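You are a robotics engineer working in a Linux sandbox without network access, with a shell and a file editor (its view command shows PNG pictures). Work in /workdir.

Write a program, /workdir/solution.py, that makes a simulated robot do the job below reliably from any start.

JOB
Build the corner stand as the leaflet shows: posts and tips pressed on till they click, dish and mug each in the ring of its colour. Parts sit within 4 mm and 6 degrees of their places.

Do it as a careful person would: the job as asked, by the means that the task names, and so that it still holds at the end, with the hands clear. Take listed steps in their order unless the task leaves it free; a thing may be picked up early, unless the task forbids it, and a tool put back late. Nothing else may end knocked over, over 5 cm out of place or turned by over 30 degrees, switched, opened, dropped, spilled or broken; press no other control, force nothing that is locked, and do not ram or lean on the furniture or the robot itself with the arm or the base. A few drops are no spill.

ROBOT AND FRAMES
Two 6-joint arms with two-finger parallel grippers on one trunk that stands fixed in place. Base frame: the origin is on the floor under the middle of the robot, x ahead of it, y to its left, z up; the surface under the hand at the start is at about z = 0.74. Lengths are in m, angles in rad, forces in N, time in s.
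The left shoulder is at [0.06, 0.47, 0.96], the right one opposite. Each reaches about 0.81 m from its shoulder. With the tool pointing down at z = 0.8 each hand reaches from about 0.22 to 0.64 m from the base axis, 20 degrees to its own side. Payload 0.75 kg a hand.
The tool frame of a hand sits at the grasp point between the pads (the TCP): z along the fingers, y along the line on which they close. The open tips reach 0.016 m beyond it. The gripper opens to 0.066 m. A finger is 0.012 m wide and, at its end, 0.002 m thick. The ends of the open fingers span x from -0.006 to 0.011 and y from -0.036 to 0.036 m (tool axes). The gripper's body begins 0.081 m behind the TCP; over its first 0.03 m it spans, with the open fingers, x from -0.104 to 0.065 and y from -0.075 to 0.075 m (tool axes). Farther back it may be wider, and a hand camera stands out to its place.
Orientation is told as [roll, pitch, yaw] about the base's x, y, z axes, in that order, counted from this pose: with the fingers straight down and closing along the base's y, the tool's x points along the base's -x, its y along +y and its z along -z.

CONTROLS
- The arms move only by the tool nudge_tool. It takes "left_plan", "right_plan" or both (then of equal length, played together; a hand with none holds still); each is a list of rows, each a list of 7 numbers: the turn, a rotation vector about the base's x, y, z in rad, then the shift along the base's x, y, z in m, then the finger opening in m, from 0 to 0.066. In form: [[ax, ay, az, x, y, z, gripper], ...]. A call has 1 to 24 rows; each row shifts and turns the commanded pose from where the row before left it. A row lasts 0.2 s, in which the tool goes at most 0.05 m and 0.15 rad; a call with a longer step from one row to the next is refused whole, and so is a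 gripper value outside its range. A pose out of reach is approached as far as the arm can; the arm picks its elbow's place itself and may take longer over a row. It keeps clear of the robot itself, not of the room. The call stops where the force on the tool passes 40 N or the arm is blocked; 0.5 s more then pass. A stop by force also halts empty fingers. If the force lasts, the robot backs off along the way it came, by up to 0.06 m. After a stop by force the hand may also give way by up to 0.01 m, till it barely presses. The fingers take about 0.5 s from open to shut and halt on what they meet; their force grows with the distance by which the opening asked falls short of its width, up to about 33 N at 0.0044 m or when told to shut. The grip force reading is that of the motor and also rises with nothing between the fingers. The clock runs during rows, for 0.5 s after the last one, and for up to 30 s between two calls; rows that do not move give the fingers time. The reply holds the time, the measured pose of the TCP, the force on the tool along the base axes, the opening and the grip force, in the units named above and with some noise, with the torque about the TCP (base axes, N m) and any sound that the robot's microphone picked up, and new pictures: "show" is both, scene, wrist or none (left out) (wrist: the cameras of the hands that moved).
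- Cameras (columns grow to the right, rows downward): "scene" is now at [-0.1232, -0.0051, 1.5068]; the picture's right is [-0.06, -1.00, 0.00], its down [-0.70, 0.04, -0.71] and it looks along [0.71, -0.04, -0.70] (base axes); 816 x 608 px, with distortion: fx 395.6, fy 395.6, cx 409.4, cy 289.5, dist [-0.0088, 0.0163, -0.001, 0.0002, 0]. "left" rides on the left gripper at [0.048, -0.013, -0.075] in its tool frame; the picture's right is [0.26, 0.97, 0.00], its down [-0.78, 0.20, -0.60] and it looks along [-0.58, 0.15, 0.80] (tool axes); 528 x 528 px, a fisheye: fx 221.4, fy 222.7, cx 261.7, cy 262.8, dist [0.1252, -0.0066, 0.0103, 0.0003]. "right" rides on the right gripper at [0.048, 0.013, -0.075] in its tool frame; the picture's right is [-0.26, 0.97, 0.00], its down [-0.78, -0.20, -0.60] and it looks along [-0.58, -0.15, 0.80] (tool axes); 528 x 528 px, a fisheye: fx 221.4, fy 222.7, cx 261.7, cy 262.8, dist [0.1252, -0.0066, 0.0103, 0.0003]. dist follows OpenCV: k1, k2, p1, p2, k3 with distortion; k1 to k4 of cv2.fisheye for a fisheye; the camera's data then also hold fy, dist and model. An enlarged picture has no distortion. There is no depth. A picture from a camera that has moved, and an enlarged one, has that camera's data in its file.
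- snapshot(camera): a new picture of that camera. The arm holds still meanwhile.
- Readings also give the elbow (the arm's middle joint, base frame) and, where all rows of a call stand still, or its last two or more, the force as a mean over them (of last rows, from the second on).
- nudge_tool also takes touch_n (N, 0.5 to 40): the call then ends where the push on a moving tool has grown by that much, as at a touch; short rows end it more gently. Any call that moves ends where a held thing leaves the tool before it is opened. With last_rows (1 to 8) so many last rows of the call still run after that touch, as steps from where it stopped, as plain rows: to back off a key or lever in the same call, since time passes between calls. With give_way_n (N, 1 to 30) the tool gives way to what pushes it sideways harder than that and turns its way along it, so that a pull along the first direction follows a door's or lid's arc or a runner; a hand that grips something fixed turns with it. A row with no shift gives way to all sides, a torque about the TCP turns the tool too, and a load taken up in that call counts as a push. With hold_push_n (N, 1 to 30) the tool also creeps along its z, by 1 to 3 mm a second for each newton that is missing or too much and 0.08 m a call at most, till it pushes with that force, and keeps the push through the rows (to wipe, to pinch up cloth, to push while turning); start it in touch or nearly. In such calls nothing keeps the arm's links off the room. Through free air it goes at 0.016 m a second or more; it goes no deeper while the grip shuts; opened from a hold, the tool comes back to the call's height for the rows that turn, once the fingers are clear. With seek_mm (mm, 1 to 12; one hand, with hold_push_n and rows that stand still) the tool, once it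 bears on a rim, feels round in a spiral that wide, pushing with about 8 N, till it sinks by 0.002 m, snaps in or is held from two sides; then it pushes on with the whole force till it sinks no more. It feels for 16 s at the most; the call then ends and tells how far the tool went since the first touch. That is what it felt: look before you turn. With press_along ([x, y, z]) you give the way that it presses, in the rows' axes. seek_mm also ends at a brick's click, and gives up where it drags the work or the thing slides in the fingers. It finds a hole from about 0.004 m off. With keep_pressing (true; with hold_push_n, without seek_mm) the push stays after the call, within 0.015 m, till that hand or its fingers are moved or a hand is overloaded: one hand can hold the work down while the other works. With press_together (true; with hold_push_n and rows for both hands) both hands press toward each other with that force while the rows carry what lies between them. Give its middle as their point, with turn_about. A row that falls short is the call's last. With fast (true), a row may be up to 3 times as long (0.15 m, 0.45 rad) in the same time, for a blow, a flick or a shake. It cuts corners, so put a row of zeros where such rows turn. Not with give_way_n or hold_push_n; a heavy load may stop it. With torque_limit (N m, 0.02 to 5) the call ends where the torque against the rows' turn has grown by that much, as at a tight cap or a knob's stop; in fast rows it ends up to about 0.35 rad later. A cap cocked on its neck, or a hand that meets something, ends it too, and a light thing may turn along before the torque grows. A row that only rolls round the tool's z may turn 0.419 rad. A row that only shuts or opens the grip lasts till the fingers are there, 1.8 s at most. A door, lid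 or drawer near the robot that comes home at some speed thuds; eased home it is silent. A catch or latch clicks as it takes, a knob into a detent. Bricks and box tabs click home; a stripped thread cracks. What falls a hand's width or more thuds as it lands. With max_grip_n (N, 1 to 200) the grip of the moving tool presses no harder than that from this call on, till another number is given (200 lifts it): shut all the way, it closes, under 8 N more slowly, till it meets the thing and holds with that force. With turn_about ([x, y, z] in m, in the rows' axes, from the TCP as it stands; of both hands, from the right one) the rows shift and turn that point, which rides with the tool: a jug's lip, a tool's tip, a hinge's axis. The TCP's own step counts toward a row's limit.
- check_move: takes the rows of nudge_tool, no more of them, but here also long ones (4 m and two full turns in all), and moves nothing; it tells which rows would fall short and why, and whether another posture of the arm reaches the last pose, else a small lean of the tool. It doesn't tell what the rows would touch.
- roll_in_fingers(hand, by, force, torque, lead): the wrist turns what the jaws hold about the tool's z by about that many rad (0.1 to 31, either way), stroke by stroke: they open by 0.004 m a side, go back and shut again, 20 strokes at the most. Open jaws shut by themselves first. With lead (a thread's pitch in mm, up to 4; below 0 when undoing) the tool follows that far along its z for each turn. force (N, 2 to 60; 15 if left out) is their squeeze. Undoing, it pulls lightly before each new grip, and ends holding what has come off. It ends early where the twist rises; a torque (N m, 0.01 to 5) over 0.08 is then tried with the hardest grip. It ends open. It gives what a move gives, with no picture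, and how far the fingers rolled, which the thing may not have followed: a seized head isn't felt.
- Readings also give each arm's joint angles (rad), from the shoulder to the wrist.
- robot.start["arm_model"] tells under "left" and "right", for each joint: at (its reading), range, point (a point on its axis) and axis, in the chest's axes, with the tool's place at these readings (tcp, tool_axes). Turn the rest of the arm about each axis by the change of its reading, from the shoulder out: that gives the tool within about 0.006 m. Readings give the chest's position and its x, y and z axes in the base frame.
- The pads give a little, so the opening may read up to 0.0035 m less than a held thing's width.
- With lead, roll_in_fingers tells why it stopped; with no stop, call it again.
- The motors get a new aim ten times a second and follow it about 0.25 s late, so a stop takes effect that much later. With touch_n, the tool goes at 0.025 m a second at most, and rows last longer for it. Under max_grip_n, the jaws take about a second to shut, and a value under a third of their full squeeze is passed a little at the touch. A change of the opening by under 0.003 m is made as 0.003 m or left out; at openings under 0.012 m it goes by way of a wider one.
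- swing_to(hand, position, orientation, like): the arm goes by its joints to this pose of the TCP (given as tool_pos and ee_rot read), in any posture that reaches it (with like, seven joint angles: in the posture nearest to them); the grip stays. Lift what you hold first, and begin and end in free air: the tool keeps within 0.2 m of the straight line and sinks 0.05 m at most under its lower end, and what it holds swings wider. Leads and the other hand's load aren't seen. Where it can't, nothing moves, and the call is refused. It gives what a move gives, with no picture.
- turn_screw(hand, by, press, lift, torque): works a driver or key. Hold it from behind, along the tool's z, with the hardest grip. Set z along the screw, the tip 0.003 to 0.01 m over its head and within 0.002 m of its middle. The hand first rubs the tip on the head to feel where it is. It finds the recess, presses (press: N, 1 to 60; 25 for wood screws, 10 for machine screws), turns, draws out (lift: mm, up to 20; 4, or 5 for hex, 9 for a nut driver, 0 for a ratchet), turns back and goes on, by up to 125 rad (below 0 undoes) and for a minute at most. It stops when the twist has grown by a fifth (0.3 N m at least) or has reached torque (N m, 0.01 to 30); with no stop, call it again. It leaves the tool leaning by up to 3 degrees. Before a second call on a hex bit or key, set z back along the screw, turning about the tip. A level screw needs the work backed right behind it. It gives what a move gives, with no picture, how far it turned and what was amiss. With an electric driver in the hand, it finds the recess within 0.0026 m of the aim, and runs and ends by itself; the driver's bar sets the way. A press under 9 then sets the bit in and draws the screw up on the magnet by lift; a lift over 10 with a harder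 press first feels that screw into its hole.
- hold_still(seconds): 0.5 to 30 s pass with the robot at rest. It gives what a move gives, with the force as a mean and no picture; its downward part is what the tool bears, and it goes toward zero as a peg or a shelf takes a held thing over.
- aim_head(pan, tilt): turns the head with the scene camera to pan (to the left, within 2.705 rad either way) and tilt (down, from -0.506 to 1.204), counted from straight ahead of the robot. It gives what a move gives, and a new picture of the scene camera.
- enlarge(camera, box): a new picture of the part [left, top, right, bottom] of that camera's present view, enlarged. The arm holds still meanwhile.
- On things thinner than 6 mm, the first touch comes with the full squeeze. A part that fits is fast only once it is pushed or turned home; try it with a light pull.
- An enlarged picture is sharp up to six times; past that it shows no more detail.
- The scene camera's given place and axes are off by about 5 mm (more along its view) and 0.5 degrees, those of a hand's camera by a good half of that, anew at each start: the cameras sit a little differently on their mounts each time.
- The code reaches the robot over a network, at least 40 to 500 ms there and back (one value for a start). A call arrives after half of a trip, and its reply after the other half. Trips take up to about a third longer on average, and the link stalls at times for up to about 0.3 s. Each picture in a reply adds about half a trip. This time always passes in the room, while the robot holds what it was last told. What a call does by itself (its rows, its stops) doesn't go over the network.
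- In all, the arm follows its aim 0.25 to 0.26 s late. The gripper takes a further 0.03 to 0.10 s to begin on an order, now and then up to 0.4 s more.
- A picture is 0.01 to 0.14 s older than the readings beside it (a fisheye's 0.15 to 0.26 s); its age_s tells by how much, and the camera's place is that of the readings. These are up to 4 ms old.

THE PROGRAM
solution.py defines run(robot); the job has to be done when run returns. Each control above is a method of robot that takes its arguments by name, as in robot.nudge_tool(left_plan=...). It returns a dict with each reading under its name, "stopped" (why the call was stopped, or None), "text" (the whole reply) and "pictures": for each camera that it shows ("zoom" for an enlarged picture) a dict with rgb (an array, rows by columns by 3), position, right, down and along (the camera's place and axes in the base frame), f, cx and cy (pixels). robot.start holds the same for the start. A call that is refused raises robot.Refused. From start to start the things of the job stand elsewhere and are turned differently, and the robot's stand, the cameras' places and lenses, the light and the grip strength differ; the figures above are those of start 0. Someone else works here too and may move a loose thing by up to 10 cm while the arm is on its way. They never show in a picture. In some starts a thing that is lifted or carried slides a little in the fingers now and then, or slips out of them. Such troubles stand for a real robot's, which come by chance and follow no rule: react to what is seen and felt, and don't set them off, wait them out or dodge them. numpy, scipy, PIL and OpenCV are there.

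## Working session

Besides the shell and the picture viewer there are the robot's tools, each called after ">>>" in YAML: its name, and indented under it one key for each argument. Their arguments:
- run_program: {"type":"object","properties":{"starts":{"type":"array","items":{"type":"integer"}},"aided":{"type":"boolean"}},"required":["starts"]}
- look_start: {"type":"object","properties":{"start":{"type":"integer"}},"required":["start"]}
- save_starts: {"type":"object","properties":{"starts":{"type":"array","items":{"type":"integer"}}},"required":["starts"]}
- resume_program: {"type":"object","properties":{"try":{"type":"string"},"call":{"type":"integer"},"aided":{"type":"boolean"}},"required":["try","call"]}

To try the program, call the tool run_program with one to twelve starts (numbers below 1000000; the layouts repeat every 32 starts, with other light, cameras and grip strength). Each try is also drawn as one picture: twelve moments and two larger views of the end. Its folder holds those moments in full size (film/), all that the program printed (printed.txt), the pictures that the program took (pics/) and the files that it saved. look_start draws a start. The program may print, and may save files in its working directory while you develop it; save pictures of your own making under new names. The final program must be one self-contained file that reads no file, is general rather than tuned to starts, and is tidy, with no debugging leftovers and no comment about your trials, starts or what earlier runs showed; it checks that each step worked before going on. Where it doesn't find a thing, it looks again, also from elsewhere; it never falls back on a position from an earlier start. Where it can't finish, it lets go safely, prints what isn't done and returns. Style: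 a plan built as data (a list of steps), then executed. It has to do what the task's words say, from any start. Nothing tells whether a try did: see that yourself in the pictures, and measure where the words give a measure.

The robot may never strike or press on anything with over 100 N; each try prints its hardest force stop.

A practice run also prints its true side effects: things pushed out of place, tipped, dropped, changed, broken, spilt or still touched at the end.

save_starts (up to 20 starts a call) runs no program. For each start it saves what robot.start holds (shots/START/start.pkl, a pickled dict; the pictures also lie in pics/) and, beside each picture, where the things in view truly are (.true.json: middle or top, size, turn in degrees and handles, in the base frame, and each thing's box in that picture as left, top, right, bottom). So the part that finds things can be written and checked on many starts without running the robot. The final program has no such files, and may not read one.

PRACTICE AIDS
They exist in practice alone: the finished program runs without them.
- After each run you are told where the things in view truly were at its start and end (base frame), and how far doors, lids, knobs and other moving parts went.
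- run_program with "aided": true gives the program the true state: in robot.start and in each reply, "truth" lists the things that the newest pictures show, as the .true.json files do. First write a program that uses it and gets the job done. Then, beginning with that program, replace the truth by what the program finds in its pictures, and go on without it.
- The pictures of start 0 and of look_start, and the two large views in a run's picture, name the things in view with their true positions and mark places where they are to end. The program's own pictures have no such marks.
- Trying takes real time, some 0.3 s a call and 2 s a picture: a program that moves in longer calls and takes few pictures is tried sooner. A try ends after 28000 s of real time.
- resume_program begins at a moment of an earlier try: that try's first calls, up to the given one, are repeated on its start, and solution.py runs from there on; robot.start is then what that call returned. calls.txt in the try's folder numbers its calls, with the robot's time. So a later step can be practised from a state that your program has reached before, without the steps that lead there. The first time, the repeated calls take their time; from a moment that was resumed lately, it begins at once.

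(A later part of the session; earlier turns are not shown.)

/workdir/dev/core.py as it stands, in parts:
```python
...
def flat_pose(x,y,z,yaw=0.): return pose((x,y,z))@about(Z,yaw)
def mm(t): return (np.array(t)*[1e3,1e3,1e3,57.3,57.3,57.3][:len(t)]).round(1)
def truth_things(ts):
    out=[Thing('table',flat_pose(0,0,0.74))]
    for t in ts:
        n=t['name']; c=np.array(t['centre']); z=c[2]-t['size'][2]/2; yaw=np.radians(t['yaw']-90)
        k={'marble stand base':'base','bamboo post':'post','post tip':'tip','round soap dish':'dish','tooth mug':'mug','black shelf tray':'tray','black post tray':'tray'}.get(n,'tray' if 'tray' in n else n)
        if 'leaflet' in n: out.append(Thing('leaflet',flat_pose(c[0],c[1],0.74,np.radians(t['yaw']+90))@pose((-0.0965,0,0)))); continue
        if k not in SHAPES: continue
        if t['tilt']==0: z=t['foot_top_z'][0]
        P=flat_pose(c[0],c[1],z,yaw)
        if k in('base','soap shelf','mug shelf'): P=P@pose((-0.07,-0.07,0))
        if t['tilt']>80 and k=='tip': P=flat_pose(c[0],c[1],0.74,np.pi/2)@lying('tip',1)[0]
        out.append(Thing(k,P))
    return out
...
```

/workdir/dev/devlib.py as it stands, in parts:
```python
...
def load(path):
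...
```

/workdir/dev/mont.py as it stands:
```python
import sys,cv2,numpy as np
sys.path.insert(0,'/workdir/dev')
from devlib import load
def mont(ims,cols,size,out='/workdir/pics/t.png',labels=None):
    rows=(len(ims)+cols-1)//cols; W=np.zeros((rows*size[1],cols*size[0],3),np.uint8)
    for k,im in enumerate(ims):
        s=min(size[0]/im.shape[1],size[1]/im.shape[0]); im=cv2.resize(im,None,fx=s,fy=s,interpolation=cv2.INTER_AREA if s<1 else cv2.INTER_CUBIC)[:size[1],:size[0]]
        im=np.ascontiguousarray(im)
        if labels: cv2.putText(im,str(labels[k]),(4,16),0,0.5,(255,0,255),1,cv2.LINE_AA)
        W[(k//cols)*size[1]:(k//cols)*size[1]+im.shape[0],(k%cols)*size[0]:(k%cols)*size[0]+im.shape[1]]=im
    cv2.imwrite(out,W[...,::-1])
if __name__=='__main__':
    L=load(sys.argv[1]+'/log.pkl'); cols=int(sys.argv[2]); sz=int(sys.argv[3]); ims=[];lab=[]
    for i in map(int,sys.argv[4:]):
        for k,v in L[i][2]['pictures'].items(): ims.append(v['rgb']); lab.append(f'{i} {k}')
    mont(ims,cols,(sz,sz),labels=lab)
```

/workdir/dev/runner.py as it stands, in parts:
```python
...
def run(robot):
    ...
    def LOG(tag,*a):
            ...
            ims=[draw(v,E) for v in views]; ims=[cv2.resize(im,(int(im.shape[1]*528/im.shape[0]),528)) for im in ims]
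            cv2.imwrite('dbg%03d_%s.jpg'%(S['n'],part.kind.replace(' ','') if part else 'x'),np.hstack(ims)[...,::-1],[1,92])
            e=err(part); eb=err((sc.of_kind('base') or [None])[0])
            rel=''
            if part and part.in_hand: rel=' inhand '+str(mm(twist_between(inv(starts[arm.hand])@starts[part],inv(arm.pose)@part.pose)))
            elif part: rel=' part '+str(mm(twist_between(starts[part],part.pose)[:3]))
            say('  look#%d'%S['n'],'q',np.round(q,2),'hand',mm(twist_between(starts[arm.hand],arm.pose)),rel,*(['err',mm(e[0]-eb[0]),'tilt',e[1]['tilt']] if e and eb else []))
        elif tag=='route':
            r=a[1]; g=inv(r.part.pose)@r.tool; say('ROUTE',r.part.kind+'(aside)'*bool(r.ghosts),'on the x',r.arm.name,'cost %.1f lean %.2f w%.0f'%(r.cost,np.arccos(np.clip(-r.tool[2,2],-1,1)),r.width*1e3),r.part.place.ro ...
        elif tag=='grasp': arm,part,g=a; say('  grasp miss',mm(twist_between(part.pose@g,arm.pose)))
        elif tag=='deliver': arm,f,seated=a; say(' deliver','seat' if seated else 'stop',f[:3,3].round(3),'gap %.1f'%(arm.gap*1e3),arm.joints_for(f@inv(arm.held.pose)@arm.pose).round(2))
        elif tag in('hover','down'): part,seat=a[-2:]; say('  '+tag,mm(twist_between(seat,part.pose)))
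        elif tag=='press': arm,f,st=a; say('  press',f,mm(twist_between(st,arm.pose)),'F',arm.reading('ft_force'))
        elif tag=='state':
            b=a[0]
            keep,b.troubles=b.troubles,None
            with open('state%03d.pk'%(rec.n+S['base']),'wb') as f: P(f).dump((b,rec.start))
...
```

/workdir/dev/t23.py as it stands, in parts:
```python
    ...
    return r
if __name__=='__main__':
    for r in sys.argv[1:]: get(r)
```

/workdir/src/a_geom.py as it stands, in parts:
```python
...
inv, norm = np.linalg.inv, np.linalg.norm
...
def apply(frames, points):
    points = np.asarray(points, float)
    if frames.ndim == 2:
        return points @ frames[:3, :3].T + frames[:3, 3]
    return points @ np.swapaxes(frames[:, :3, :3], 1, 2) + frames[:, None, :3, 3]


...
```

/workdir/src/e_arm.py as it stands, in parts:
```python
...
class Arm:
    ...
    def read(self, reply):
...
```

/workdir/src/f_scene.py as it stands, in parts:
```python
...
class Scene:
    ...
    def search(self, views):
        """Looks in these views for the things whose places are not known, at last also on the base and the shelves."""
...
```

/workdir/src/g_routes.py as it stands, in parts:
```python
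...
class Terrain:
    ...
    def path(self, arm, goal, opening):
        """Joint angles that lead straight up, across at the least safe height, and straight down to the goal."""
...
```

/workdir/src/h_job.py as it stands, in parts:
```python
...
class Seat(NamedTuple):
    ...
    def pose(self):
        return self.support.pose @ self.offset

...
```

View /workdir/pics/t.png

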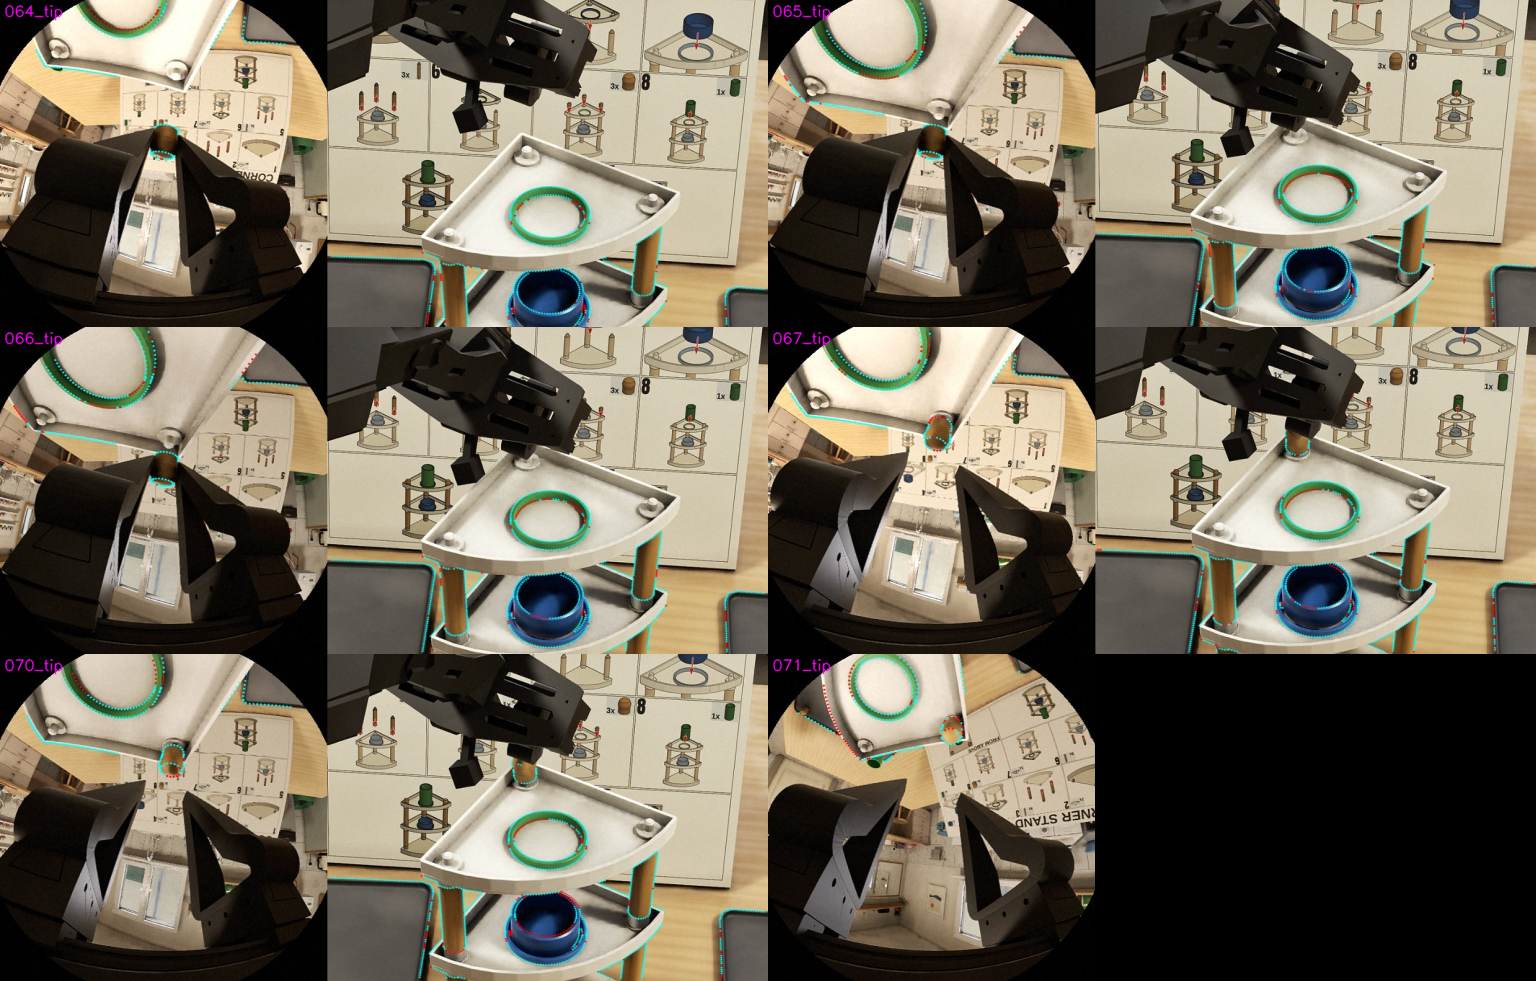

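```bash
cd /workdir && cat dev/hover.py; cat dev/tops.py; cat dev/calls.py; cat > dev/tiptruth.py <<'E'
import sys; sys.path.insert(0,'/workdir/dev')
from core import *
d=glob.glob('/workdir/runs/'+sys.argv[1]+'*')[0]; a,b=int(sys.argv[2]),int(sys.argv[3])
L=load(d); last=None
for i,e in enumerate(L):
    r=e[-1] if isinstance(e,(tuple,list)) else e
    if not a<=i<=b or not r.get('truth') or not r.get('pictures'): continue
    sh=[t for t in r['truth'] if t['name']=='mug shelf']
    if not sh: continue
    S=truth_things(sh)[1].pose
    out=[]
    for t in r['truth']:
        if t['name']=='post tip' and t['centre'][2]>0.95:
            c=apply(inv(S),t['centre']); p=min(PEGS,key=lambda p:norm(c[:2]-p))
            out.append((tuple(mm(np.r_[c[:2]-p,c[2]-STUD_FOOT-.011]).tolist()),t['tilt']))
    if out!=last: print(i,out,'shelf',sh[0]['centre'],sh[0]['tilt'])
    last=out
print([t for t in r['truth'] if t['name']=='post tip'][:1] if r.get('truth') else '')
E
python dev/tiptruth.py 029_start13 425 700
```

```text
import re,glob,sys,numpy as np,collections
S=collections.defaultdict(list)
for d in sorted(g for a in sys.argv[1:] for g in glob.glob('/workdir/runs/'+a+'*')):
    L=open(d+'/dev.log').read().split('\n'); last=None; first=False
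    for i,l in enumerate(L):
        if 'ROUTE' in l: kind=l.split()[3]; first=True
        m=re.search(r'look#(\d+).*err \[([^\]]*)\] tilt (\d+)',l)
        if m: last=(np.array(m[2].split(),float),int(m[3]),m[1])
        if ' hover ' in l and first and last:
            S[kind].append((d.split('/')[-1],*last)); first=False
for k,v in S.items():
    e=np.array([x[1] for x in v]); r=np.linalg.norm(e[:,:2],axis=1)
    print(k,len(v),'mean',e.mean(0).round(1),'sd',e.std(0).round(1),'lateral median %.1f'%np.median(r),'worst:',[(v[i][0][-8:],v[i][3],v[i][1].tolist()) for i in np.argsort(-r)[:3]])
# statistics of the presses from above
import sys,pickle,re,glob,numpy as np
for d in sorted(sum([glob.glob(f'/workdir/runs/{p}*') for p in sys.argv[1:]],[])):
    L=open(d+'/dev.log').read().split('\n'); starts=[]; kind=None
    for i,l in enumerate(L):
        if 'ROUTE' in l: kind=l.split()[3]; lean=l.split('lean ')[1][:4]
        if ' press 4.0 ' in l:
            seq=[];j=i;snap=False
            while ' press 0 ' not in L[j] and j<len(L)-1:
                if 'snap' in L[j]: snap=True
                elif ' press ' in L[j]: v=np.array(re.search(r'\[([^\]]*)\]',L[j])[1].split(),float); seq.append('%.0f/%.1f'%(np.hypot(*v[:2]),v[2]))
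                j+=1
            starts.append((int(l.split()[0]),kind,lean,snap,seq))
    if not starts: continue
    gaps={}
    with open(d+'/log.pkl','rb') as f:
        for i in range(starts[-1][0]+1):
            n,kw,r=pickle.load(f)
            if n=='nudge_tool': h='left' if 'left_plan' in kw else 'right'; gaps[i]=r[h+'_finger_gap']*1e3
    for n,kind,lean,snap,seq in starts: print(d[-11:],n,kind,lean,'gap %.1f'%gaps[n],'SNAP' if snap else '----',' '.join(seq))
# calls.py RUN a b : readings of calls a..b
import sys,pickle,numpy as np
np.set_printoptions(precision=1,suppress=True,linewidth=200)
run,a,b=sys.argv[1],int(sys.argv[2]),int(sys.argv[3])
with open(f'/workdir/runs/{run}/log.pkl','rb') as f:
    for i in range(b+1):
        n,kw,r=pickle.load(f)
        if i<a or n!='nudge_tool': continue
        h='left' if 'left_plan' in kw else 'right'; P=np.array(kw[h+'_plan'])
        print(i,h[0],len(P),'shift',P[:,3:6].sum(0)*1e3,'open %.1f gap %.1f grip %.1f'%(P[-1,6]*1e3,r[h+'_finger_gap']*1e3,r[h+'_gripper_force']),'pos',np.array(r[h+'_tool_pos'])*1e3,'F',np.array(r[h+'_ft_force']),r.get('heard') or '',r.get('stopped') or '')Traceback (most recent call last):
  File "/workdir/dev/tiptruth.py", line 4, in <module>
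    L=load(d); last=None
  File "/workdir/dev/devlib.py", line 93, in load
    with open(path,'rb') as f:
         ~~~~^^^^^^^^^^^
IsADirectoryError: [Errno 21] Is a directory: '/workdir/runs/029_start13'
```

```bash
cd /workdir && cat > dev/tiptruth.py <<'E'
import sys; sys.path.insert(0,'/workdir/dev')
from core import *
def replies(run):
    with open(f'/workdir/runs/{run}/log.pkl','rb') as f:
        while 1:
            try: yield pickle.load(f)
            except EOFError: return
def tips_on_shelf(r):
    sh=[t for t in r.get('truth') or [] if t['name']=='mug shelf']
    if not sh or not r.get('pictures'): return None
    c=np.array(sh[0]['centre']); S=flat_pose(c[0],c[1],c[2]-.013,np.radians(sh[0]['yaw']-90))@pose((-.07,-.07,0)); out=[]
    for t in r['truth']:
        if t['name']=='post tip' and t['centre'][2]>0.95:
            c=apply(inv(S),t['centre']); k=min(range(3),key=lambda k:norm(c[:2]-PEGS[k]))
            out.append((k,mm(np.r_[c[:2]-PEGS[k],c[2]-STUD_FOOT-.011]).tolist(),t['tilt']))
    return sorted(out)
if __name__=='__main__':
    a,b=int(sys.argv[2]),int(sys.argv[3]); last=None
    for i,(n,kw,r) in enumerate(replies(sys.argv[1])):
        out=tips_on_shelf(r)
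        if a<=i<=b and out and out!=last: print(i,out); last=out; T=r['truth']
    print([t for t in T if t['name'] in('post tip','mug shelf')][:2])
E
python dev/tiptruth.py 029_start13 425 700; python dev/tops.py 029 026
```

```text
430 [(0, [-5.9, -0.5, 56.0], 2)]
434 [(0, [0.4, 2.5, 21.0], 1)]
438 [(0, [0.8, 1.6, 19.0], 1)]
439 [(0, [0.8, 1.6, 18.0], 1)]
458 [(0, [1.8, 0.6, 5.0], 11)]
475 [(0, [1.3, 0.7, 5.0], 11)]
493 [(0, [0.3, 0.3, 5.0], 9)]
510 [(0, [2.2, -0.3, 5.0], 8)]
534 [(0, [2.2, -0.3, 3.0], 15)]
569 [(0, [1.3, 1.5, 3.0], 15)]
592 [(0, [-4.4, 4.3, 33.0], 1), (0, [1.3, 1.5, 3.0], 15)]
593 [(0, [-4.4, 4.3, 34.0], 1), (0, [1.3, 1.5, 3.0], 15)]
596 [(0, [0.5, 3.3, 27.0], 1), (0, [1.3, 1.5, 3.0], 15)]
597 [(0, [1.3, 1.5, 3.0], 15), (0, [1.4, 3.8, 27.0], 1)]
600 [(0, [1.3, 1.5, 3.0], 14), (0, [1.8, 0.6, 24.0], 2)]
611 [(0, [1.8, 2.9, 3.0], 17), (0, [2.3, 4.2, 24.0], 6)]
615 [(0, [2.2, 2.0, 2.0], 16), (0, [2.7, 5.5, 23.0], 8)]
616 [(0, [1.3, 1.5, 2.0], 16), (0, [2.7, 5.5, 23.0], 8)]
630 [(0, [-0.8, 24.0, -4.0], 84), (0, [-0.1, 1.2, 1.0], 9)]
663 [(0, [-0.8, 24.0, -4.0], 84), (0, [-0.1, 1.2, 1.0], 9), (1, [1.4, -5.0, 48.0], 1)]
667 [(0, [-0.8, 24.0, -4.0], 84), (0, [-0.1, 1.2, 1.0], 9), (1, [2.0, 0.8, 18.0], 3)]
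668 [(0, [-0.8, 24.0, -4.0], 84), (0, [-0.1, 1.2, 1.0], 9), (1, [2.0, 0.8, 17.0], 3)]
671 [(0, [-1.2, 24.9, -4.0], 84), (0, [-0.1, 1.2, 1.0], 8), (1, [-1.1, 0.4, 14.0], 2)]
689 [(0, [-0.2, 23.0, -4.0], 84), (0, [0.9, 0.2, 2.0], 7), (1, [0.2, -0.6, 6.0], 1)]
[{'name': 'mug shelf', 'centre': [0.457, 0.043, 0.96], 'size': [0.14, 0.14, 0.026], 'yaw': -116.0, 'tilt': 0, 'foot_top_z': [0.947, 0.973]}, {'name': 'post tip', 'centre': [0.531, 0.069, 0.977], 'size': [0.02, 0.02, 0.022], 'yaw': -147.0, 'tilt': 7, 'foot_top_z': [0.964, 0.989]}]
026_start12 84 post 0.60 gap 5.1 ---- 2/-2.6 4/-11.9
026_start12 98 post 0.60 gap 8.8 SNAP 2/3.2 2/1.3 1/0.1 1/-0.2 1/-0.6 2/-1.6
026_start12 167 post 0.70 gap 8.8 SNAP 1/3.4 1/3.2 1/3.0 1/2.8 1/1.7
026_start12 405 post 0.80 gap 16.4 ---- 1/1.1 1/1.0 1/-0.1 3/-6.4
026_start12 420 post 0.80 gap 8.8 SNAP 1/2.5 1/2.4 2/2.0 2/2.1 1/1.8 1/0.8
026_start12 674 tip 0.90 gap 5.7 SNAP 2/3.9 1/3.1
026_start14 171 post 0.60 gap 9.0 SNAP 1/3.6 1/1.4 1/1.1 1/1.0 1/-0.1
026_start14 413 post 0.70 gap 8.6 SNAP 0/3.4 1/2.0 1/1.6 1/0.5
/026_start6 88 post 0.40 gap 8.8 SNAP 1/6.0 1/5.5 3/2.7 2/2.4 2/1.5
/026_start6 465 tip 0.50 gap 5.2 SNAP 1/5.6 1/5.4 2/1.9
/026_start8 477 tip 0.60 gap 5.5 SNAP 1/5.8 0/5.2 0/2.6
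029_start11 291 post 0.90 gap 8.8 SNAP 0/2.8 1/2.7 1/2.5 1/2.2 1/1.4
029_start11 389 post 0.60 gap 8.8 SNAP 1/3.7 1/3.4 2/2.3 1/2.1 1/2.0 1/1.1
029_start11 492 tip 0.80 gap 5.7 SNAP 0/3.0 2/1.8 4/-0.4 5/-1.1
029_start13 467 tip 0.70 gap 5.5 ---- 3/4.2 3/3.7 2/-10.1
029_start13 482 tip 0.70 gap 5.1 ---- 4/4.9 3/4.6 2/3.6 1/2.0 1/1.6 5/-21.5
029_start13 500 tip 0.70 gap 6.2 ---- 1/4.6 1/4.0 0/3.7 1/1.6 5/-23.0
029_start13 519 tip 0.70 gap 6.6 ---- 1/5.0 1/4.8 2/3.7 2/1.8 1/1.5 1/1.3 1/1.0 8/-23.4
029_start13 696 tip 0.70 gap 5.9 SNAP 2/8.2 1/7.6 1/3.9
029_start16 139 post 0.70 gap 9.0 SNAP 1/4.0 2/1.5 1/1.1 1/0.6
029_start16 369 post 0.80 gap 8.6 SNAP 0/3.2 1/1.5 0/1.0 0/0.7 1/-0.2
029_start16 542 tip 0.90 gap 5.4 SNAP 2/4.5 2/4.2 1/3.9 1/0.3
029_start16 646 tip 0.00 gap 5.8 SNAP 1/0.5 1/0.6 1/0.6 1/0.1 1/-3.3
029_start17 391 post 0.70 gap 8.7 SNAP 1/3.2 1/2.8 1/2.6 2/2.5 2/2.3 2/1.6
029_start17 453 post 1.00 gap 8.7 SNAP 1/4.8 1/3.7 1/3.4 1/2.9 1/2.7 0/1.9
029_start17 555 tip 0.60 gap 5.7 SNAP 1/6.3 1/6.2 1/5.8 1/5.2 2/4.8 2/1.3
029_start17 669 tip 0.50 gap 6.0 SNAP 1/5.4 2/4.7 2/4.5 1/4.5 2/0.6
/029_start2 167 post 0.40 gap 8.8 SNAP 1/3.7 1/1.8 1/1.6 0/1.6 1/0.5
/029_start2 360 post 0.40 gap 8.8 SNAP 2/4.6 1/3.0 0/1.5 0/1.4 0/1.3 0/0.4
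/029_start2 495 tip 0.90 gap 5.7 ---- 2/4.4 2/3.9 1/1.3 3/-20.7
/029_start2 511 tip 0.90 gap 5.7 SNAP 3/3.5 2/3.0 1/2.9
029_start31 398 post 0.40 gap 8.6 SNAP 2/4.9 1/2.6 1/1.8 1/1.4 2/0.4
029_start31 551 tip 0.50 gap 5.9 ---- 2/3.4
/029_start4 469 tip 0.30 gap 5.8 SNAP 2/6.9 2/5.1 1/4.6
/029_start4 557 tip 0.00 gap 5.5 ---- 1/4.7
```

```bash
cd /workdir && cat > dev/endtruth.py <<'E'
import sys; sys.path.insert(0,'/workdir/dev')
from tiptruth import *
for d in sorted(g for a in sys.argv[1:] for g in glob.glob('/workdir/runs/'+a+'*')):
    run=d.split('/')[-1]; last=None; hist={0:[],1:[],2:[]}
    try:
      for i,(n,kw,r) in enumerate(replies(run)):
        out=tips_on_shelf(r)
        if r.get('heard') and 'snap' in str(r['heard']): 
            for h in hist.values():
                if h and h[-1]!='S': h.append('S')
        if out:
            last=out; T=r['truth']
            for k,p,t in out:
                s='%.0f,%.0f,%.0f/%d'%(*p,t)
                if p[2]<12 and s not in hist[k][-2:]: hist[k].append(s)
    except Exception as e: pass
    if last:
        print(run,'posts tilt',[t['tilt'] for t in T if t['name']=='bamboo post'],'shelf',[t['tilt'] for t in T if 'shelf' in t['name'] and 'tray' not in t['name']])
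        for k in hist: print('   ',k,' '.join(hist[k][:14]))
E
python dev/endtruth.py 026 029
```

```text
026_start12 posts tilt [0, 0, 0, 0] shelf [0, 0]
    0 0,1,1/1 S 0,0,1/1 S
    1 1,0,1/5 1,0,1/4 S 1,0,1/3
    2 -1,-0,3/3 S 1,-1,2/10 0,-0,2/10 0,-0,2/9
026_start14 posts tilt [0, 0, 0, 0, 0, 0] shelf [0, 0]
    0 -0,1,2/3 S 1,1,2/3 1,1,2/2 S -0,-0,2/2
    1 0,-0,1/1 S -1,-1,1/1 0,-1,1/1
    2 -1,-1,2/1 -0,-1,2/1
026_start6 posts tilt [0, 0, 0, 0, 0, 0] shelf [0, 0]
    0 1,0,4/5 S 0,-0,1/9 S 0,-0,1/7 S 2,-1,1/6
    1 0,-1,0/0 S 0,-2,0/0
    2 -0,0,2/6 -0,0,2/5
026_start8 posts tilt [0, 0, 0, 0] shelf [0, 0]
    0 -0,-0,5/2 S 0,1,1/7 S 1,-0,1/6 S 1,-0,1/5 0,1,1/5
    1 -1,-1,0/0 S 0,0,0/0 0,-0,0/0
    2 -0,1,1/3 -1,0,1/3 -0,0,1/3
029_start11 posts tilt [0, 0, 0, 0, 0] shelf [0, 0]
    0 0,1,4/8 S -0,-1,1/10 -0,-1,1/9 S -1,-1,1/8 -1,-1,1/7 -0,-1,1/7 S -0,-2,1/6
    1 -1,-0,0/0 -0,-1,0/0 S -1,-1,0/0
    2 0,0,1/2
029_start13 posts tilt [0, 0, 0, 0] shelf [0, 0]
    0 2,1,5/11 1,1,5/11 0,0,5/9 2,-0,5/8 2,-0,3/15 1,2,3/15 1,2,3/14 2,3,3/17 2,2,2/16 1,2,2/16 S -1,24,-4/84 -0,1,1/9 -1,25,-4/84
    1 0,-1,6/1 S 1,0,1/3
    2 
029_start16 posts tilt [0, 0, 0, 0, 0] shelf [0, 0]
    0 0,-0,1/3 1,-0,1/3 S 1,-0,1/2 0,-0,1/2 S
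    1 0,-1,4/3 S 0,-1,0/1 0,-1,0/0 -1,-1,0/0 S 0,-1,0/0 -1,-1,0/0
    2 -0,-0,4/2 S -0,1,0/2
029_start17 posts tilt [0, 0, 0, 0] shelf [0, 0]
    0 -1,-0,5/5 S 1,-1,1/5 1,-1,1/4 -0,-1,1/4 -0,-1,1/3 S 0,0,1/3 1,-1,1/2 S 0,0,1/2 -1,-0,1/2
    1 0,0,1/4 0,-1,1/4 S 1,0,1/4 0,0,1/3 1,0,1/3
    2 -1,1,5/6 S -0,0,1/3 -1,0,1/2 -0,0,1/2
029_start19 posts tilt [0, 0, 0, 0, 0] shelf [0, 0]
    0 -1,-0,2/10 S -1,-0,2/9 -1,-0,2/8 S 0,-0,2/7 -1,-0,2/7
    1 1,-0,1/2 S -0,-0,1/2 -1,-0,1/2
    2 -0,0,1/1 -1,0,1/1
029_start2 posts tilt [0, 0, 0, 0] shelf [0, 0]
    0 -0,-0,3/1 1,2,2/13 S 1,1,2/8 S 2,0,2/7 1,1,2/6 2,0,2/6 1,-0,2/6 1,1,2/5 1,-0,2/5 -0,1,2/4 1,1,2/4
    1 0,-1,0/0 0,-0,0/0 -1,-0,0/0 -1,-0,1/0 -1,-1,0/0 -1,-0,0/0 0,-0,0/0
    2 11,2,7/74
029_start31 posts tilt [0, 0, 0, 0] shelf [0, 0]
    0 1,0,3/5 S 1,2,1/10 1,2,1/9 0,-0,2/8 S 1,0,2/7 S -0,-0,2/6 1,0,2/6
    1 2,0,2/6 S 1,-0,2/5 2,0,2/5
    2 -2,-1,1/1 -1,-0,1/1
029_start4 posts tilt [0, 0, 0, 0, 0, 0] shelf [0, 0]
    0 0,-0,5/1 S 0,2,1/8 1,1,1/8 S 0,1,1/7 0,1,1/6 S 1,1,1/5 1,1,2/5 0,1,1/5
    1 -0,-0,9/1 S 1,-2,1/7 1,-0,1/6 S 1,-0,1/5
    2 -0,0,5/1 S -0,0,0/0 -0,0,0/1
```

```bash
cd /workdir && ls runs | tr '\n' ' '; cat > dev/tipstats.py <<'E'
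import sys,re; sys.path.insert(0,'/workdir/dev')
from tiptruth import *
for d in sorted(g for a in sys.argv[1:] for g in glob.glob('/workdir/runs/'+a+'*')):
    run=d.split('/')[-1]; T={}
    if not os.path.exists(d+'/dev.log'): continue
    L=open(d+'/dev.log').read().split('\n')
    try: base=int(L[0].split()[0]); base=0 if base<20 else int(sorted(glob.glob(d+'/state*'))[0][-6:-3])
    except Exception: continue
    try:
        for i,(n,kw,r) in enumerate(replies(run)):
            if (o:=tips_on_shelf(r)): T[i+base]=o
    except Exception: pass
    kind=None; line=None
    for j,l in enumerate(L):
        if 'ROUTE' in l: kind=l.split()[3]; lean=l.split('lean ')[1][:4]; arm=l.split('on the x ')[1][0]
        if 'deliver seat' in l: gap=l.split('gap ')[1][:4]
        if kind=='tip' and ' hover ' in l:
            n=int(l.split()[0]); before=[T[i] for i in T if i<=n]
            if not before: continue
            k,p,t=max(before[-1],key=lambda o:o[1][2]); seq=[]; m=n
            for l2 in L[j+1:]:
                if ' down ' in l2: seq.append('d%.1f'%float(re.search(r'\[([^\]]*)\]',l2)[1].split()[2]))
                elif 'snap' in l2: seq.append('SNAP')
                elif ' press 0 ' in l2 or ' look#' in l2 or 'PRINT' in l2: m=int(l2.split()[0]); break
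                elif ' press ' in l2 and ' press 1.5' not in l2: seq.append('%.1f'%float(re.search(r'\[([^\]]*)\]',l2)[1].split()[2]))
            after=[o for i in T if i>m for o in T[i] if o[0]==k]
            print(run[-11:],n,arm,'peg',k,'lean',lean,'gap',gap,'tilt',t,' '.join(seq),'->',('%.0f/%d'%(after[0][1][2],after[0][2]) if after else ''))
E
python dev/tipstats.py 02
```

```text
002_start1 004_start0 005_start0 006_start0 006_start4 006_start9 007_start0 008_start0 009_start1 009_start27 009_start7 010_start0 011_start0 012_start0 013_start0 014_start10 014_start13 014_start15 014_start18 014_start2 014_start21 014_start25 014_start3 014_start30 014_start31 014_start4 014_start7 015_start0 016_start0 017_start0 018_start0 019_start0 020_start0 021_start0 022_start0 023_start1 023_start5 024_start2 024_start30 024_start31 024_start4 025_start10 025_start13 025_start15 025_start2 025_start3 025_start31 025_start4 025_start7 026_start11 026_start12 026_start13 026_start14 026_start16 026_start17 026_start19 026_start2 026_start31 026_start4 026_start6 026_start8 027_start12 028_start12 029_start11 029_start13 029_start16 029_start17 029_start19 029_start2 029_start31 029_start4 Traceback (most recent call last):
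  File "/workdir/dev/tipstats.py", line 15, in <module>
    if 'ROUTE' in l: kind=l.split()[3]; lean=l.split('lean ')[1][:4]; arm=l.split('on the x ')[1][0]
                                                                          ~~~~~~~~~~~~~~~~~~~~^^^
IndexError: list index out of range
```

```bash
cd /workdir && sed -i "s/arm=l.split('on the x ')\[1\]\[0\]/arm='l' if ' left ' in l else 'r'/" dev/tipstats.py && python dev/tipstats.py 023 024 025 026 029 2>&1 | tail -70
```

```text
024_start2 1032 r peg 1 lean 0.70 gap 17.7 tilt 4  -> 18/6
024_start2 1047 r peg 1 lean 0.70 gap 17.7 tilt 6  -> 61/22
024_start2 1074 r peg 1 lean 0.70 gap 17.7 tilt 3  -> 3/29
024_start30 632 l peg 0 lean 0.40 gap 17.7 tilt 1  -> 25/2
024_start30 647 l peg 0 lean 0.40 gap 17.7 tilt 2  -> 24/1
024_start30 663 l peg 0 lean 0.40 gap 17.7 tilt 1  -> 4/6
024_start30 728 l peg 1 lean 0.50 gap 17.7 tilt 1  -> 1/1
024_start30 824 l peg 2 lean 0.70 gap 17.7 tilt 1  -> 1/2
024_start4 531 l peg 0 lean nan  gap 17.8 tilt 1  -> 1/1
024_start4 571 l peg 1 lean 0.40 gap 17.8 tilt 0  -> 4/2
025_start10 449 l peg 0 lean 0.70 gap 17.6 tilt 2 d6.8 -0.7 -1.5 -1.9 -2.0 -2.9 -3.2 -5.5 -> 2/7
025_start10 501 r peg 1 lean 0.80 gap 17.6 tilt 5 d6.3 -1.3 -2.3 -3.3 SNAP -6.5 -> 1/3
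025_start10 535 r peg 2 lean 0.80 gap 17.6 tilt 2 d7.0 -0.1 -0.5 -1.0 -1.4 -2.1 SNAP -6.2 -> 0/0
025_start15 436 l peg 0 lean 0.50 gap 17.8 tilt 1 d6.6 -0.3 -0.5 -0.6 -1.3 -1.8 -2.8 -4.2 -> 4/6
025_start15 497 r peg 1 lean 0.90 gap 17.8 tilt 3 d6.0 -0.0 -0.6 -1.6 SNAP -6.0 -> 1/1
025_start15 533 r peg 2 lean 0.80 gap 17.8 tilt 2 d6.9 -0.7 -0.8 -0.9 -2.1 -3.2 -3.4 SNAP -7.3 -> 1/2
025_start2 584 r peg 0 lean 0.90 gap 17.7 tilt 5 d7.7 -1.2 -1.7 -2.5 -3.7 -4.0 SNAP -10.8 -> 1/5
025_start2 621 r peg 1 lean 0.60 gap 17.7 tilt 0 d7.4 -0.3 -0.3 -0.7 -0.9 -2.5 -3.0 -3.1 -> 4/4
025_start3 471 l peg 0 lean 0.30 gap 17.7 tilt 1 d6.9 -0.2 -0.7 -1.2 -1.8 -2.5 -2.9 -4.2 -> 4/5
025_start3 532 l peg 1 lean 0.30 gap 18.0 tilt 2 d6.4 -0.2 -1.0 -2.2 -2.8 SNAP -6.2 -> 1/3
025_start3 566 l peg 2 lean 0.50 gap 18.0 tilt 1 d7.2 -0.3 -0.4 -1.2 -1.8 -2.5 -2.7 -3.3 -> 4/3
025_start4 611 l peg 0 lean 0.30 gap 17.8 tilt 4 d6.9 -0.1 -1.1 -1.5 -2.4 -2.9 -2.8 -2.9 -> 5/2
025_start4 668 l peg 1 lean 0.40 gap 17.8 tilt 1 d7.1 -0.1 -0.0 -0.1 -0.1 -0.1 -0.2 -0.3 -> 7/2
025_start4 725 l peg 2 lean 0.00 gap 17.8 tilt 1 d6.1 -1.8 -2.5 -2.5 -2.5 -2.5 -2.6 -2.7 -> 4/1
025_start7 441 r peg 0 lean 0.90 gap 17.8 tilt 2 d4.9 -2.2 SNAP -3.2 -> 1/5
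025_start7 477 r peg 1 lean 0.60 gap 17.8 tilt 1 d7.3 -1.3 -2.7 -3.0 -3.4 -3.8 -3.9 SNAP -6.4 -> 1/8
025_start7 531 l peg 2 lean 0.50 gap 17.8 tilt 2 d5.9 -0.0 -0.7 -1.9 -3.8 -3.9 -4.1 -4.4 -> 1/8
026_start12 561 l peg 0 lean 0.50 gap 17.8 tilt 1 d8.8 -> 18/0
026_start12 575 l peg 0 lean 0.50 gap 17.8 tilt 0 d5.4 -1.2 -3.0 SNAP -5.3 -> 1/1
026_start12 611 l peg 1 lean 0.60 gap 17.7 tilt 0 d6.9 -0.7 -1.3 -2.3 SNAP -5.9 -> 1/5
026_start12 651 r peg 2 lean 0.90 gap 17.8 tilt 0 d6.2 -0.5 -1.3 -2.9 -3.1 -3.2 -3.6 -3.7 -> 3/3
026_start14 530 l peg 0 lean 0.50 gap 17.9 tilt 1 d5.6 0.0 -0.5 -1.3 -2.0 -3.5 -4.1 -4.4 -> 2/3
026_start14 574 r peg 1 lean 0.70 gap 17.5 tilt 1 d6.5 -0.7 -2.1 SNAP -6.1 -> 1/1
026_start14 612 r peg 2 lean 0.80 gap 17.9 tilt 1 d6.7 -0.0 -0.6 -2.0 SNAP -4.4 -> 2/1
026_start6 443 l peg 0 lean 0.50 gap 17.7 tilt 1 d7.2 -0.1 -0.2 -0.5 -1.4 -2.4 -2.6 -2.9 -> 4/5
026_start6 499 l peg 1 lean 0.50 gap 17.7 tilt 0 d6.7 -0.3 -0.9 -1.2 -1.4 -3.0 -3.6 SNAP -7.4 -> 0/0
026_start6 542 l peg 2 lean 0.60 gap 17.7 tilt 1 d7.3 -0.5 -1.0 -2.2 -3.1 SNAP -5.8 -> 2/6
026_start8 455 l peg 0 lean 0.60 gap 17.7 tilt 2 d6.6 -1.1 -1.4 -1.6 -1.6 -1.7 -1.7 -1.9 -> 5/2
026_start8 512 r peg 1 lean 0.70 gap 17.7 tilt 0 d6.5 -0.1 -0.1 -0.3 -1.5 -2.0 -2.2 SNAP -6.4 -> 0/0
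026_start8 581 l peg 2 lean 0.00 gap 17.9 tilt 0 d6.4 -1.1 -1.1 -1.4 -2.2 -2.6 SNAP -5.6 -> 1/3
029_start11 470 l peg 0 lean 0.80 gap 17.6 tilt 0 d7.3 -0.4 -0.4 -0.9 -1.9 -2.2 -3.7 -3.8 -> 4/8
029_start11 526 r peg 1 lean 0.90 gap 17.8 tilt 0 d6.2 -1.0 -1.6 -2.2 SNAP -6.2 -> 0/0
029_start11 564 r peg 2 lean 0.80 gap 17.6 tilt 1 d9.3 -> 17/6
029_start11 577 r peg 2 lean 0.80 gap 17.6 tilt 6 d7.6 -0.2 -0.5 -1.1 -2.0 -2.9 SNAP -6.7 -> 1/2
029_start13 443 l peg 0 lean 0.70 gap 17.9 tilt 1 d7.0 -0.2 -0.9 -1.4 -1.5 -3.0 -3.4 -3.9 -> 5/11
029_start13 606 r peg 0 lean 0.90 gap 16.8 tilt 2 d20.0 -> 2/16
029_start13 621 r peg 0 lean 0.90 gap 16.8 tilt 8 SNAP -> -4/84
029_start13 674 r peg 1 lean 0.70 gap 17.9 tilt 2 d7.0 -0.6 -0.6 -0.7 -0.7 -0.7 -0.9 -1.0 -> 6/1
029_start16 480 l peg 0 lean 0.60 gap 17.6 tilt 1 d6.4 -0.9 -1.6 -2.5 SNAP -6.6 -> 1/3
029_start16 521 r peg 1 lean 0.90 gap 17.6 tilt 0 d8.0 -1.2 -1.7 -2.0 -3.1 -3.9 -5.8 -9.8 -> 4/3
029_start16 627 l peg 2 lean 0.00 gap 17.6 tilt 1 d7.1 0.3 0.1 -0.5 -1.4 -4.8 -9.0 -> 4/2
029_start17 533 l peg 0 lean 0.60 gap 17.7 tilt 1 d6.7 -0.3 -0.5 -0.8 -1.1 -1.7 -3.2 -3.4 -> 5/5
029_start17 594 r peg 1 lean 0.80 gap 17.7 tilt 1 d8.6 -> 17/7
029_start17 606 r peg 1 lean 0.80 gap 17.7 tilt 7 d8.0 -0.0 -0.6 -0.8 -1.0 -2.2 -4.5 -6.9 SNAP -> 1/4
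029_start17 648 l peg 2 lean 0.50 gap 17.7 tilt 0 d7.6 -0.5 -0.9 -1.1 -2.1 -2.7 -2.7 -3.9 -> 5/6
029_start19 470 l peg 0 lean 0.00 gap 17.8 tilt 0 d7.6 -0.9 -1.9 -2.9 -4.2 -5.3 -7.4 SNAP -> 2/10
029_start19 511 l peg 1 lean 0.40 gap 17.8 tilt 0 d5.9 0.1 -0.2 -1.4 SNAP -5.4 -> 1/2
029_start19 550 l peg 2 lean 0.50 gap 17.8 tilt 1 d7.4 -0.6 -1.6 -3.0 -5.3 SNAP -6.4 -> 1/1
029_start2 474 r peg 0 lean 0.90 gap 17.7 tilt 1 d7.7 -0.3 -0.6 -1.7 -2.3 -3.2 -5.1 -11.7 -> 3/1
029_start2 567 r peg 1 lean 0.70 gap 17.7 tilt 1 d7.7 -0.8 -1.1 -1.6 -2.5 -3.1 -3.6 SNAP -9.4 -> 0/0
029_start2 654 l peg 2 lean 0.50 gap 17.7 tilt 78 d5.5 -4.1 -4.3 -4.4 -4.5 -4.6 -7.4 -> 7/74
029_start2 773 l peg 2 lean 0.79 gap 18.7 tilt 82 d9.5 -> 16/81
029_start2 785 l peg 2 lean 0.79 gap 18.7 tilt 81 d11.7 -> 19/81
029_start2 800 l peg 2 lean 0.79 gap 18.7 tilt 82 d9.7 -> 16/81
029_start2 812 l peg 2 lean 0.79 gap 18.7 tilt 81 d12.1 -> 21/81
Traceback (most recent call last):
  File "/workdir/dev/tipstats.py", line 22, in <module>
    if ' down ' in l2: seq.append('d%.1f'%float(re.search(r'\[([^\]]*)\]',l2)[1].split()[2]))
                                                ~~~~~~~~~~~~~~~~~~~~~~~~~~~~~^^^
TypeError: 'NoneType' object is not subscriptable
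```

```bash
cd /workdir
mkdir -p old/v8 && cp src/*.py old/v8/; head -3 runs/029_start13/calls.txt; sed -n 414,417p runs/029_start13/calls.txt | cut -c1-200; for r in 029_start13 029_start11 029_start4 029_start19 029_start2 029_start31; do echo $r $(ls runs/$r | grep state | sed 's/state//;s/.pk//' | tr '\n' ' '); done; grep -h "ROUTE tip" runs/029_start{11,4,19,31}/dev.log | cut -c1-100; sed -n 70,110p dev/devlib.py
```

```text
1 5.7 s nudge_tool
2 9.1 s nudge_tool
3 13.3 s nudge_tool
414 754.5 s enlarge
415 763.1 s nudge_tool
416 764.0 s nudge_tool
417 764.3 s snapshot
029_start13 000 077 1036 1067 1117 116 157 200 243 290 330 371 414 538 551 575 626 645 701 735 788 825 879 937 987
029_start11 000 077 114 155 197 237 298 339 397 440 498 535 588
029_start4 000 065 109 151 190 232 267 303 340 378 421 474 510 560 587
029_start19 000 085 127 164 204 235 278 322 363 403 443 481 520 560 591
029_start2 000 076 114 174 211 250 307 368 405 444 516 537 579 605 620 678 691 704 717 730 743 838
029_start31 000 067 105 142 181 264 306 345 405 445 484 503 554 613 629 643 657 672 708
440 1258 ROUTE tip on the x left cost 3.5 lean 0.80 w20 [ 0.339 -0.188  0.745] [-1.15 -0.24  0.67 -0
498 1405 ROUTE tip on the x right cost 3.9 lean 0.90 w20 [ 0.437 -0.09   0.74 ] [ 0.51 -0.35  0.99  
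535 1524 ROUTE tip on the x right cost 2.8 lean 0.80 w20 [ 0.618 -0.088  0.74 ] [ 0.5  -0.28  0.77  
 36  372 ROUTE tip(aside) on the x left cost 5.4 lean 0.30 w20 [0.484 0.067 0.74 ] [-0.71 -0.46  0.9
421 1410 ROUTE tip on the x left cost 1.0 lean 0.30 w20 [ 0.319 -0.045  0.745] [-1.1  -0.52  1.05  0
474 1577 ROUTE tip on the x left cost 1.4 lean 0.40 w20 [0.322 0.009 0.745] [-1.13 -0.66  1.37  0.39
510 1695 ROUTE tip on the x left cost 0.4 lean 0.00 w20 [0.303 0.059 0.74 ] [-1.03 -0.64  1.28 -0.02
443 1401 ROUTE tip on the x left cost 0.4 lean 0.00 w20 [ 0.3   -0.012  0.745] [-1.14 -0.49  0.96  0
481 1527 ROUTE tip on the x left cost 1.5 lean 0.40 w20 [ 0.291 -0.102  0.745] [-1.27 -0.45  0.93  0
520 1652 ROUTE tip on the x left cost 1.7 lean 0.50 w20 [ 0.313 -0.143  0.745] [-1.18 -0.35  0.76 -0
 37  376 ROUTE tip(aside) on the x right cost 12.5 lean 0.03 w20 [ 0.443 -0.043  0.75 ] [ 0.86 -0.34
484 1548 ROUTE tip on the x left cost 1.4 lean 0.50 w20 [ 0.3   -0.128  0.745] [-1.29 -0.35  0.78  0
503 1622 ROUTE tip on the x left cost 1.9 lean 0.50 w20 [ 0.373 -0.115  0.745] [-1.11 -0.31  0.69  0
554 1754 ROUTE tip on the x right cost 2.3 lean 0.80 w20 [ 0.342 -0.19   0.745] [ 1.02 -0.48  1.18 -
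613 1956 ROUTE tip on the x right cost 3.9 lean 0.67 w20 [ 0.315 -0.035  0.75 ] [ 1.34 -0.43  1.05 -
629 1991 ROUTE tip on the x left cost 3.9 lean 0.57 w20 [ 0.315 -0.037  0.75 ] [-1.28 -0.6   1.36  0
643 2027 ROUTE tip on the x right cost 5.8 lean 0.67 w20 [ 0.299 -0.028  0.75 ] [ 0.8  -0.5   1.2   
657 2058 ROUTE tip on the x left cost 4.0 lean 0.67 w20 [ 0.314 -0.038  0.75 ] [-1.3  -0.6   1.44  1
672 2091 ROUTE tip on the x left cost 4.8 lean 0.57 w20 [ 0.314 -0.038  0.75 ] [-1.28 -0.59  1.35  0
                    x,y=u[...,0],u[...,1]; r2=x*x+y*y; g=1+r2*(k[0]+r2*(k[1]+r2*k[4]))
                    u=u+xy-np.stack([x*g+2*k[2]*x*y+k[3]*(r2+2*x*x), y*g+k[2]*(r2+2*y*y)+2*k[3]*x*y],-1)
                xy=u
            X=np.concatenate([xy,np.ones_like(xy[...,:1])],-1); X/=np.linalg.norm(X,axis=-1,keepdims=True)
        return X@s.R
    def onz(s, uv, z):
        d=s.ray(uv); return s.p+d*((z-s.p[2])/d[...,2:])
class Rec:
    """wraps the robot and logs calls + replies (pictures as png bytes)"""
    def __init__(s, robot, name='log.pkl'):
        s._r=robot; s.start=robot.start; s.Refused=robot.Refused; s._f=open(name,'wb'); s.n=0
        s._put('start',{},robot.start)
    def _put(s,name,kw,r):
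        import cv2
        r=dict(r); r['pictures']={k:{**v,'rgb':cv2.imencode('.jpg',v['rgb'],[1,97])[1]} for k,v in r.get('pictures',{}).items()}
        pickle.dump((name,kw,r),s._f); s._f.flush()
    def __getattr__(s,name):
        def call(**kw):
            r=getattr(s._r,name)(**kw); s.n+=1; s._put(name,kw,r); return r
        return call
def load(path):
    import cv2
    out=[]
    with open(path,'rb') as f:
        while True:
            try: n,kw,r=pickle.load(f)
            except EOFError: break
            for v in r['pictures'].values(): v['rgb']=cv2.imdecode(v['rgb'],1)
            out.append((n,kw,r))
    return out
def corners(t):
    c=np.array(t['centre']); s=np.array(t['size'])/2
    g=np.array([[a,b,d] for a in(-1,1) for b in(-1,1) for d in(-1,1)])*s
    return c+g@rz(np.radians(t['yaw'])).T
def box_pnp(cam, things, shape):
    from scipy.optimize import least_squares
    ts=[t for t in things if 'box' in t and t['tilt']==0 and 'tray' not in t['name'] and min(t['box'][:2])>0 and t['box'][2]<shape[1]-1 and t['box'][3]<shape[0]-1]
    if len(ts)<3: return None
    C=np.array([corners(t) for t in ts]); B=np.array([t['box'] for t in ts],float)
    def res(x):
        uv=cam.moved(x[:3],x[3:]).proj(C)
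```

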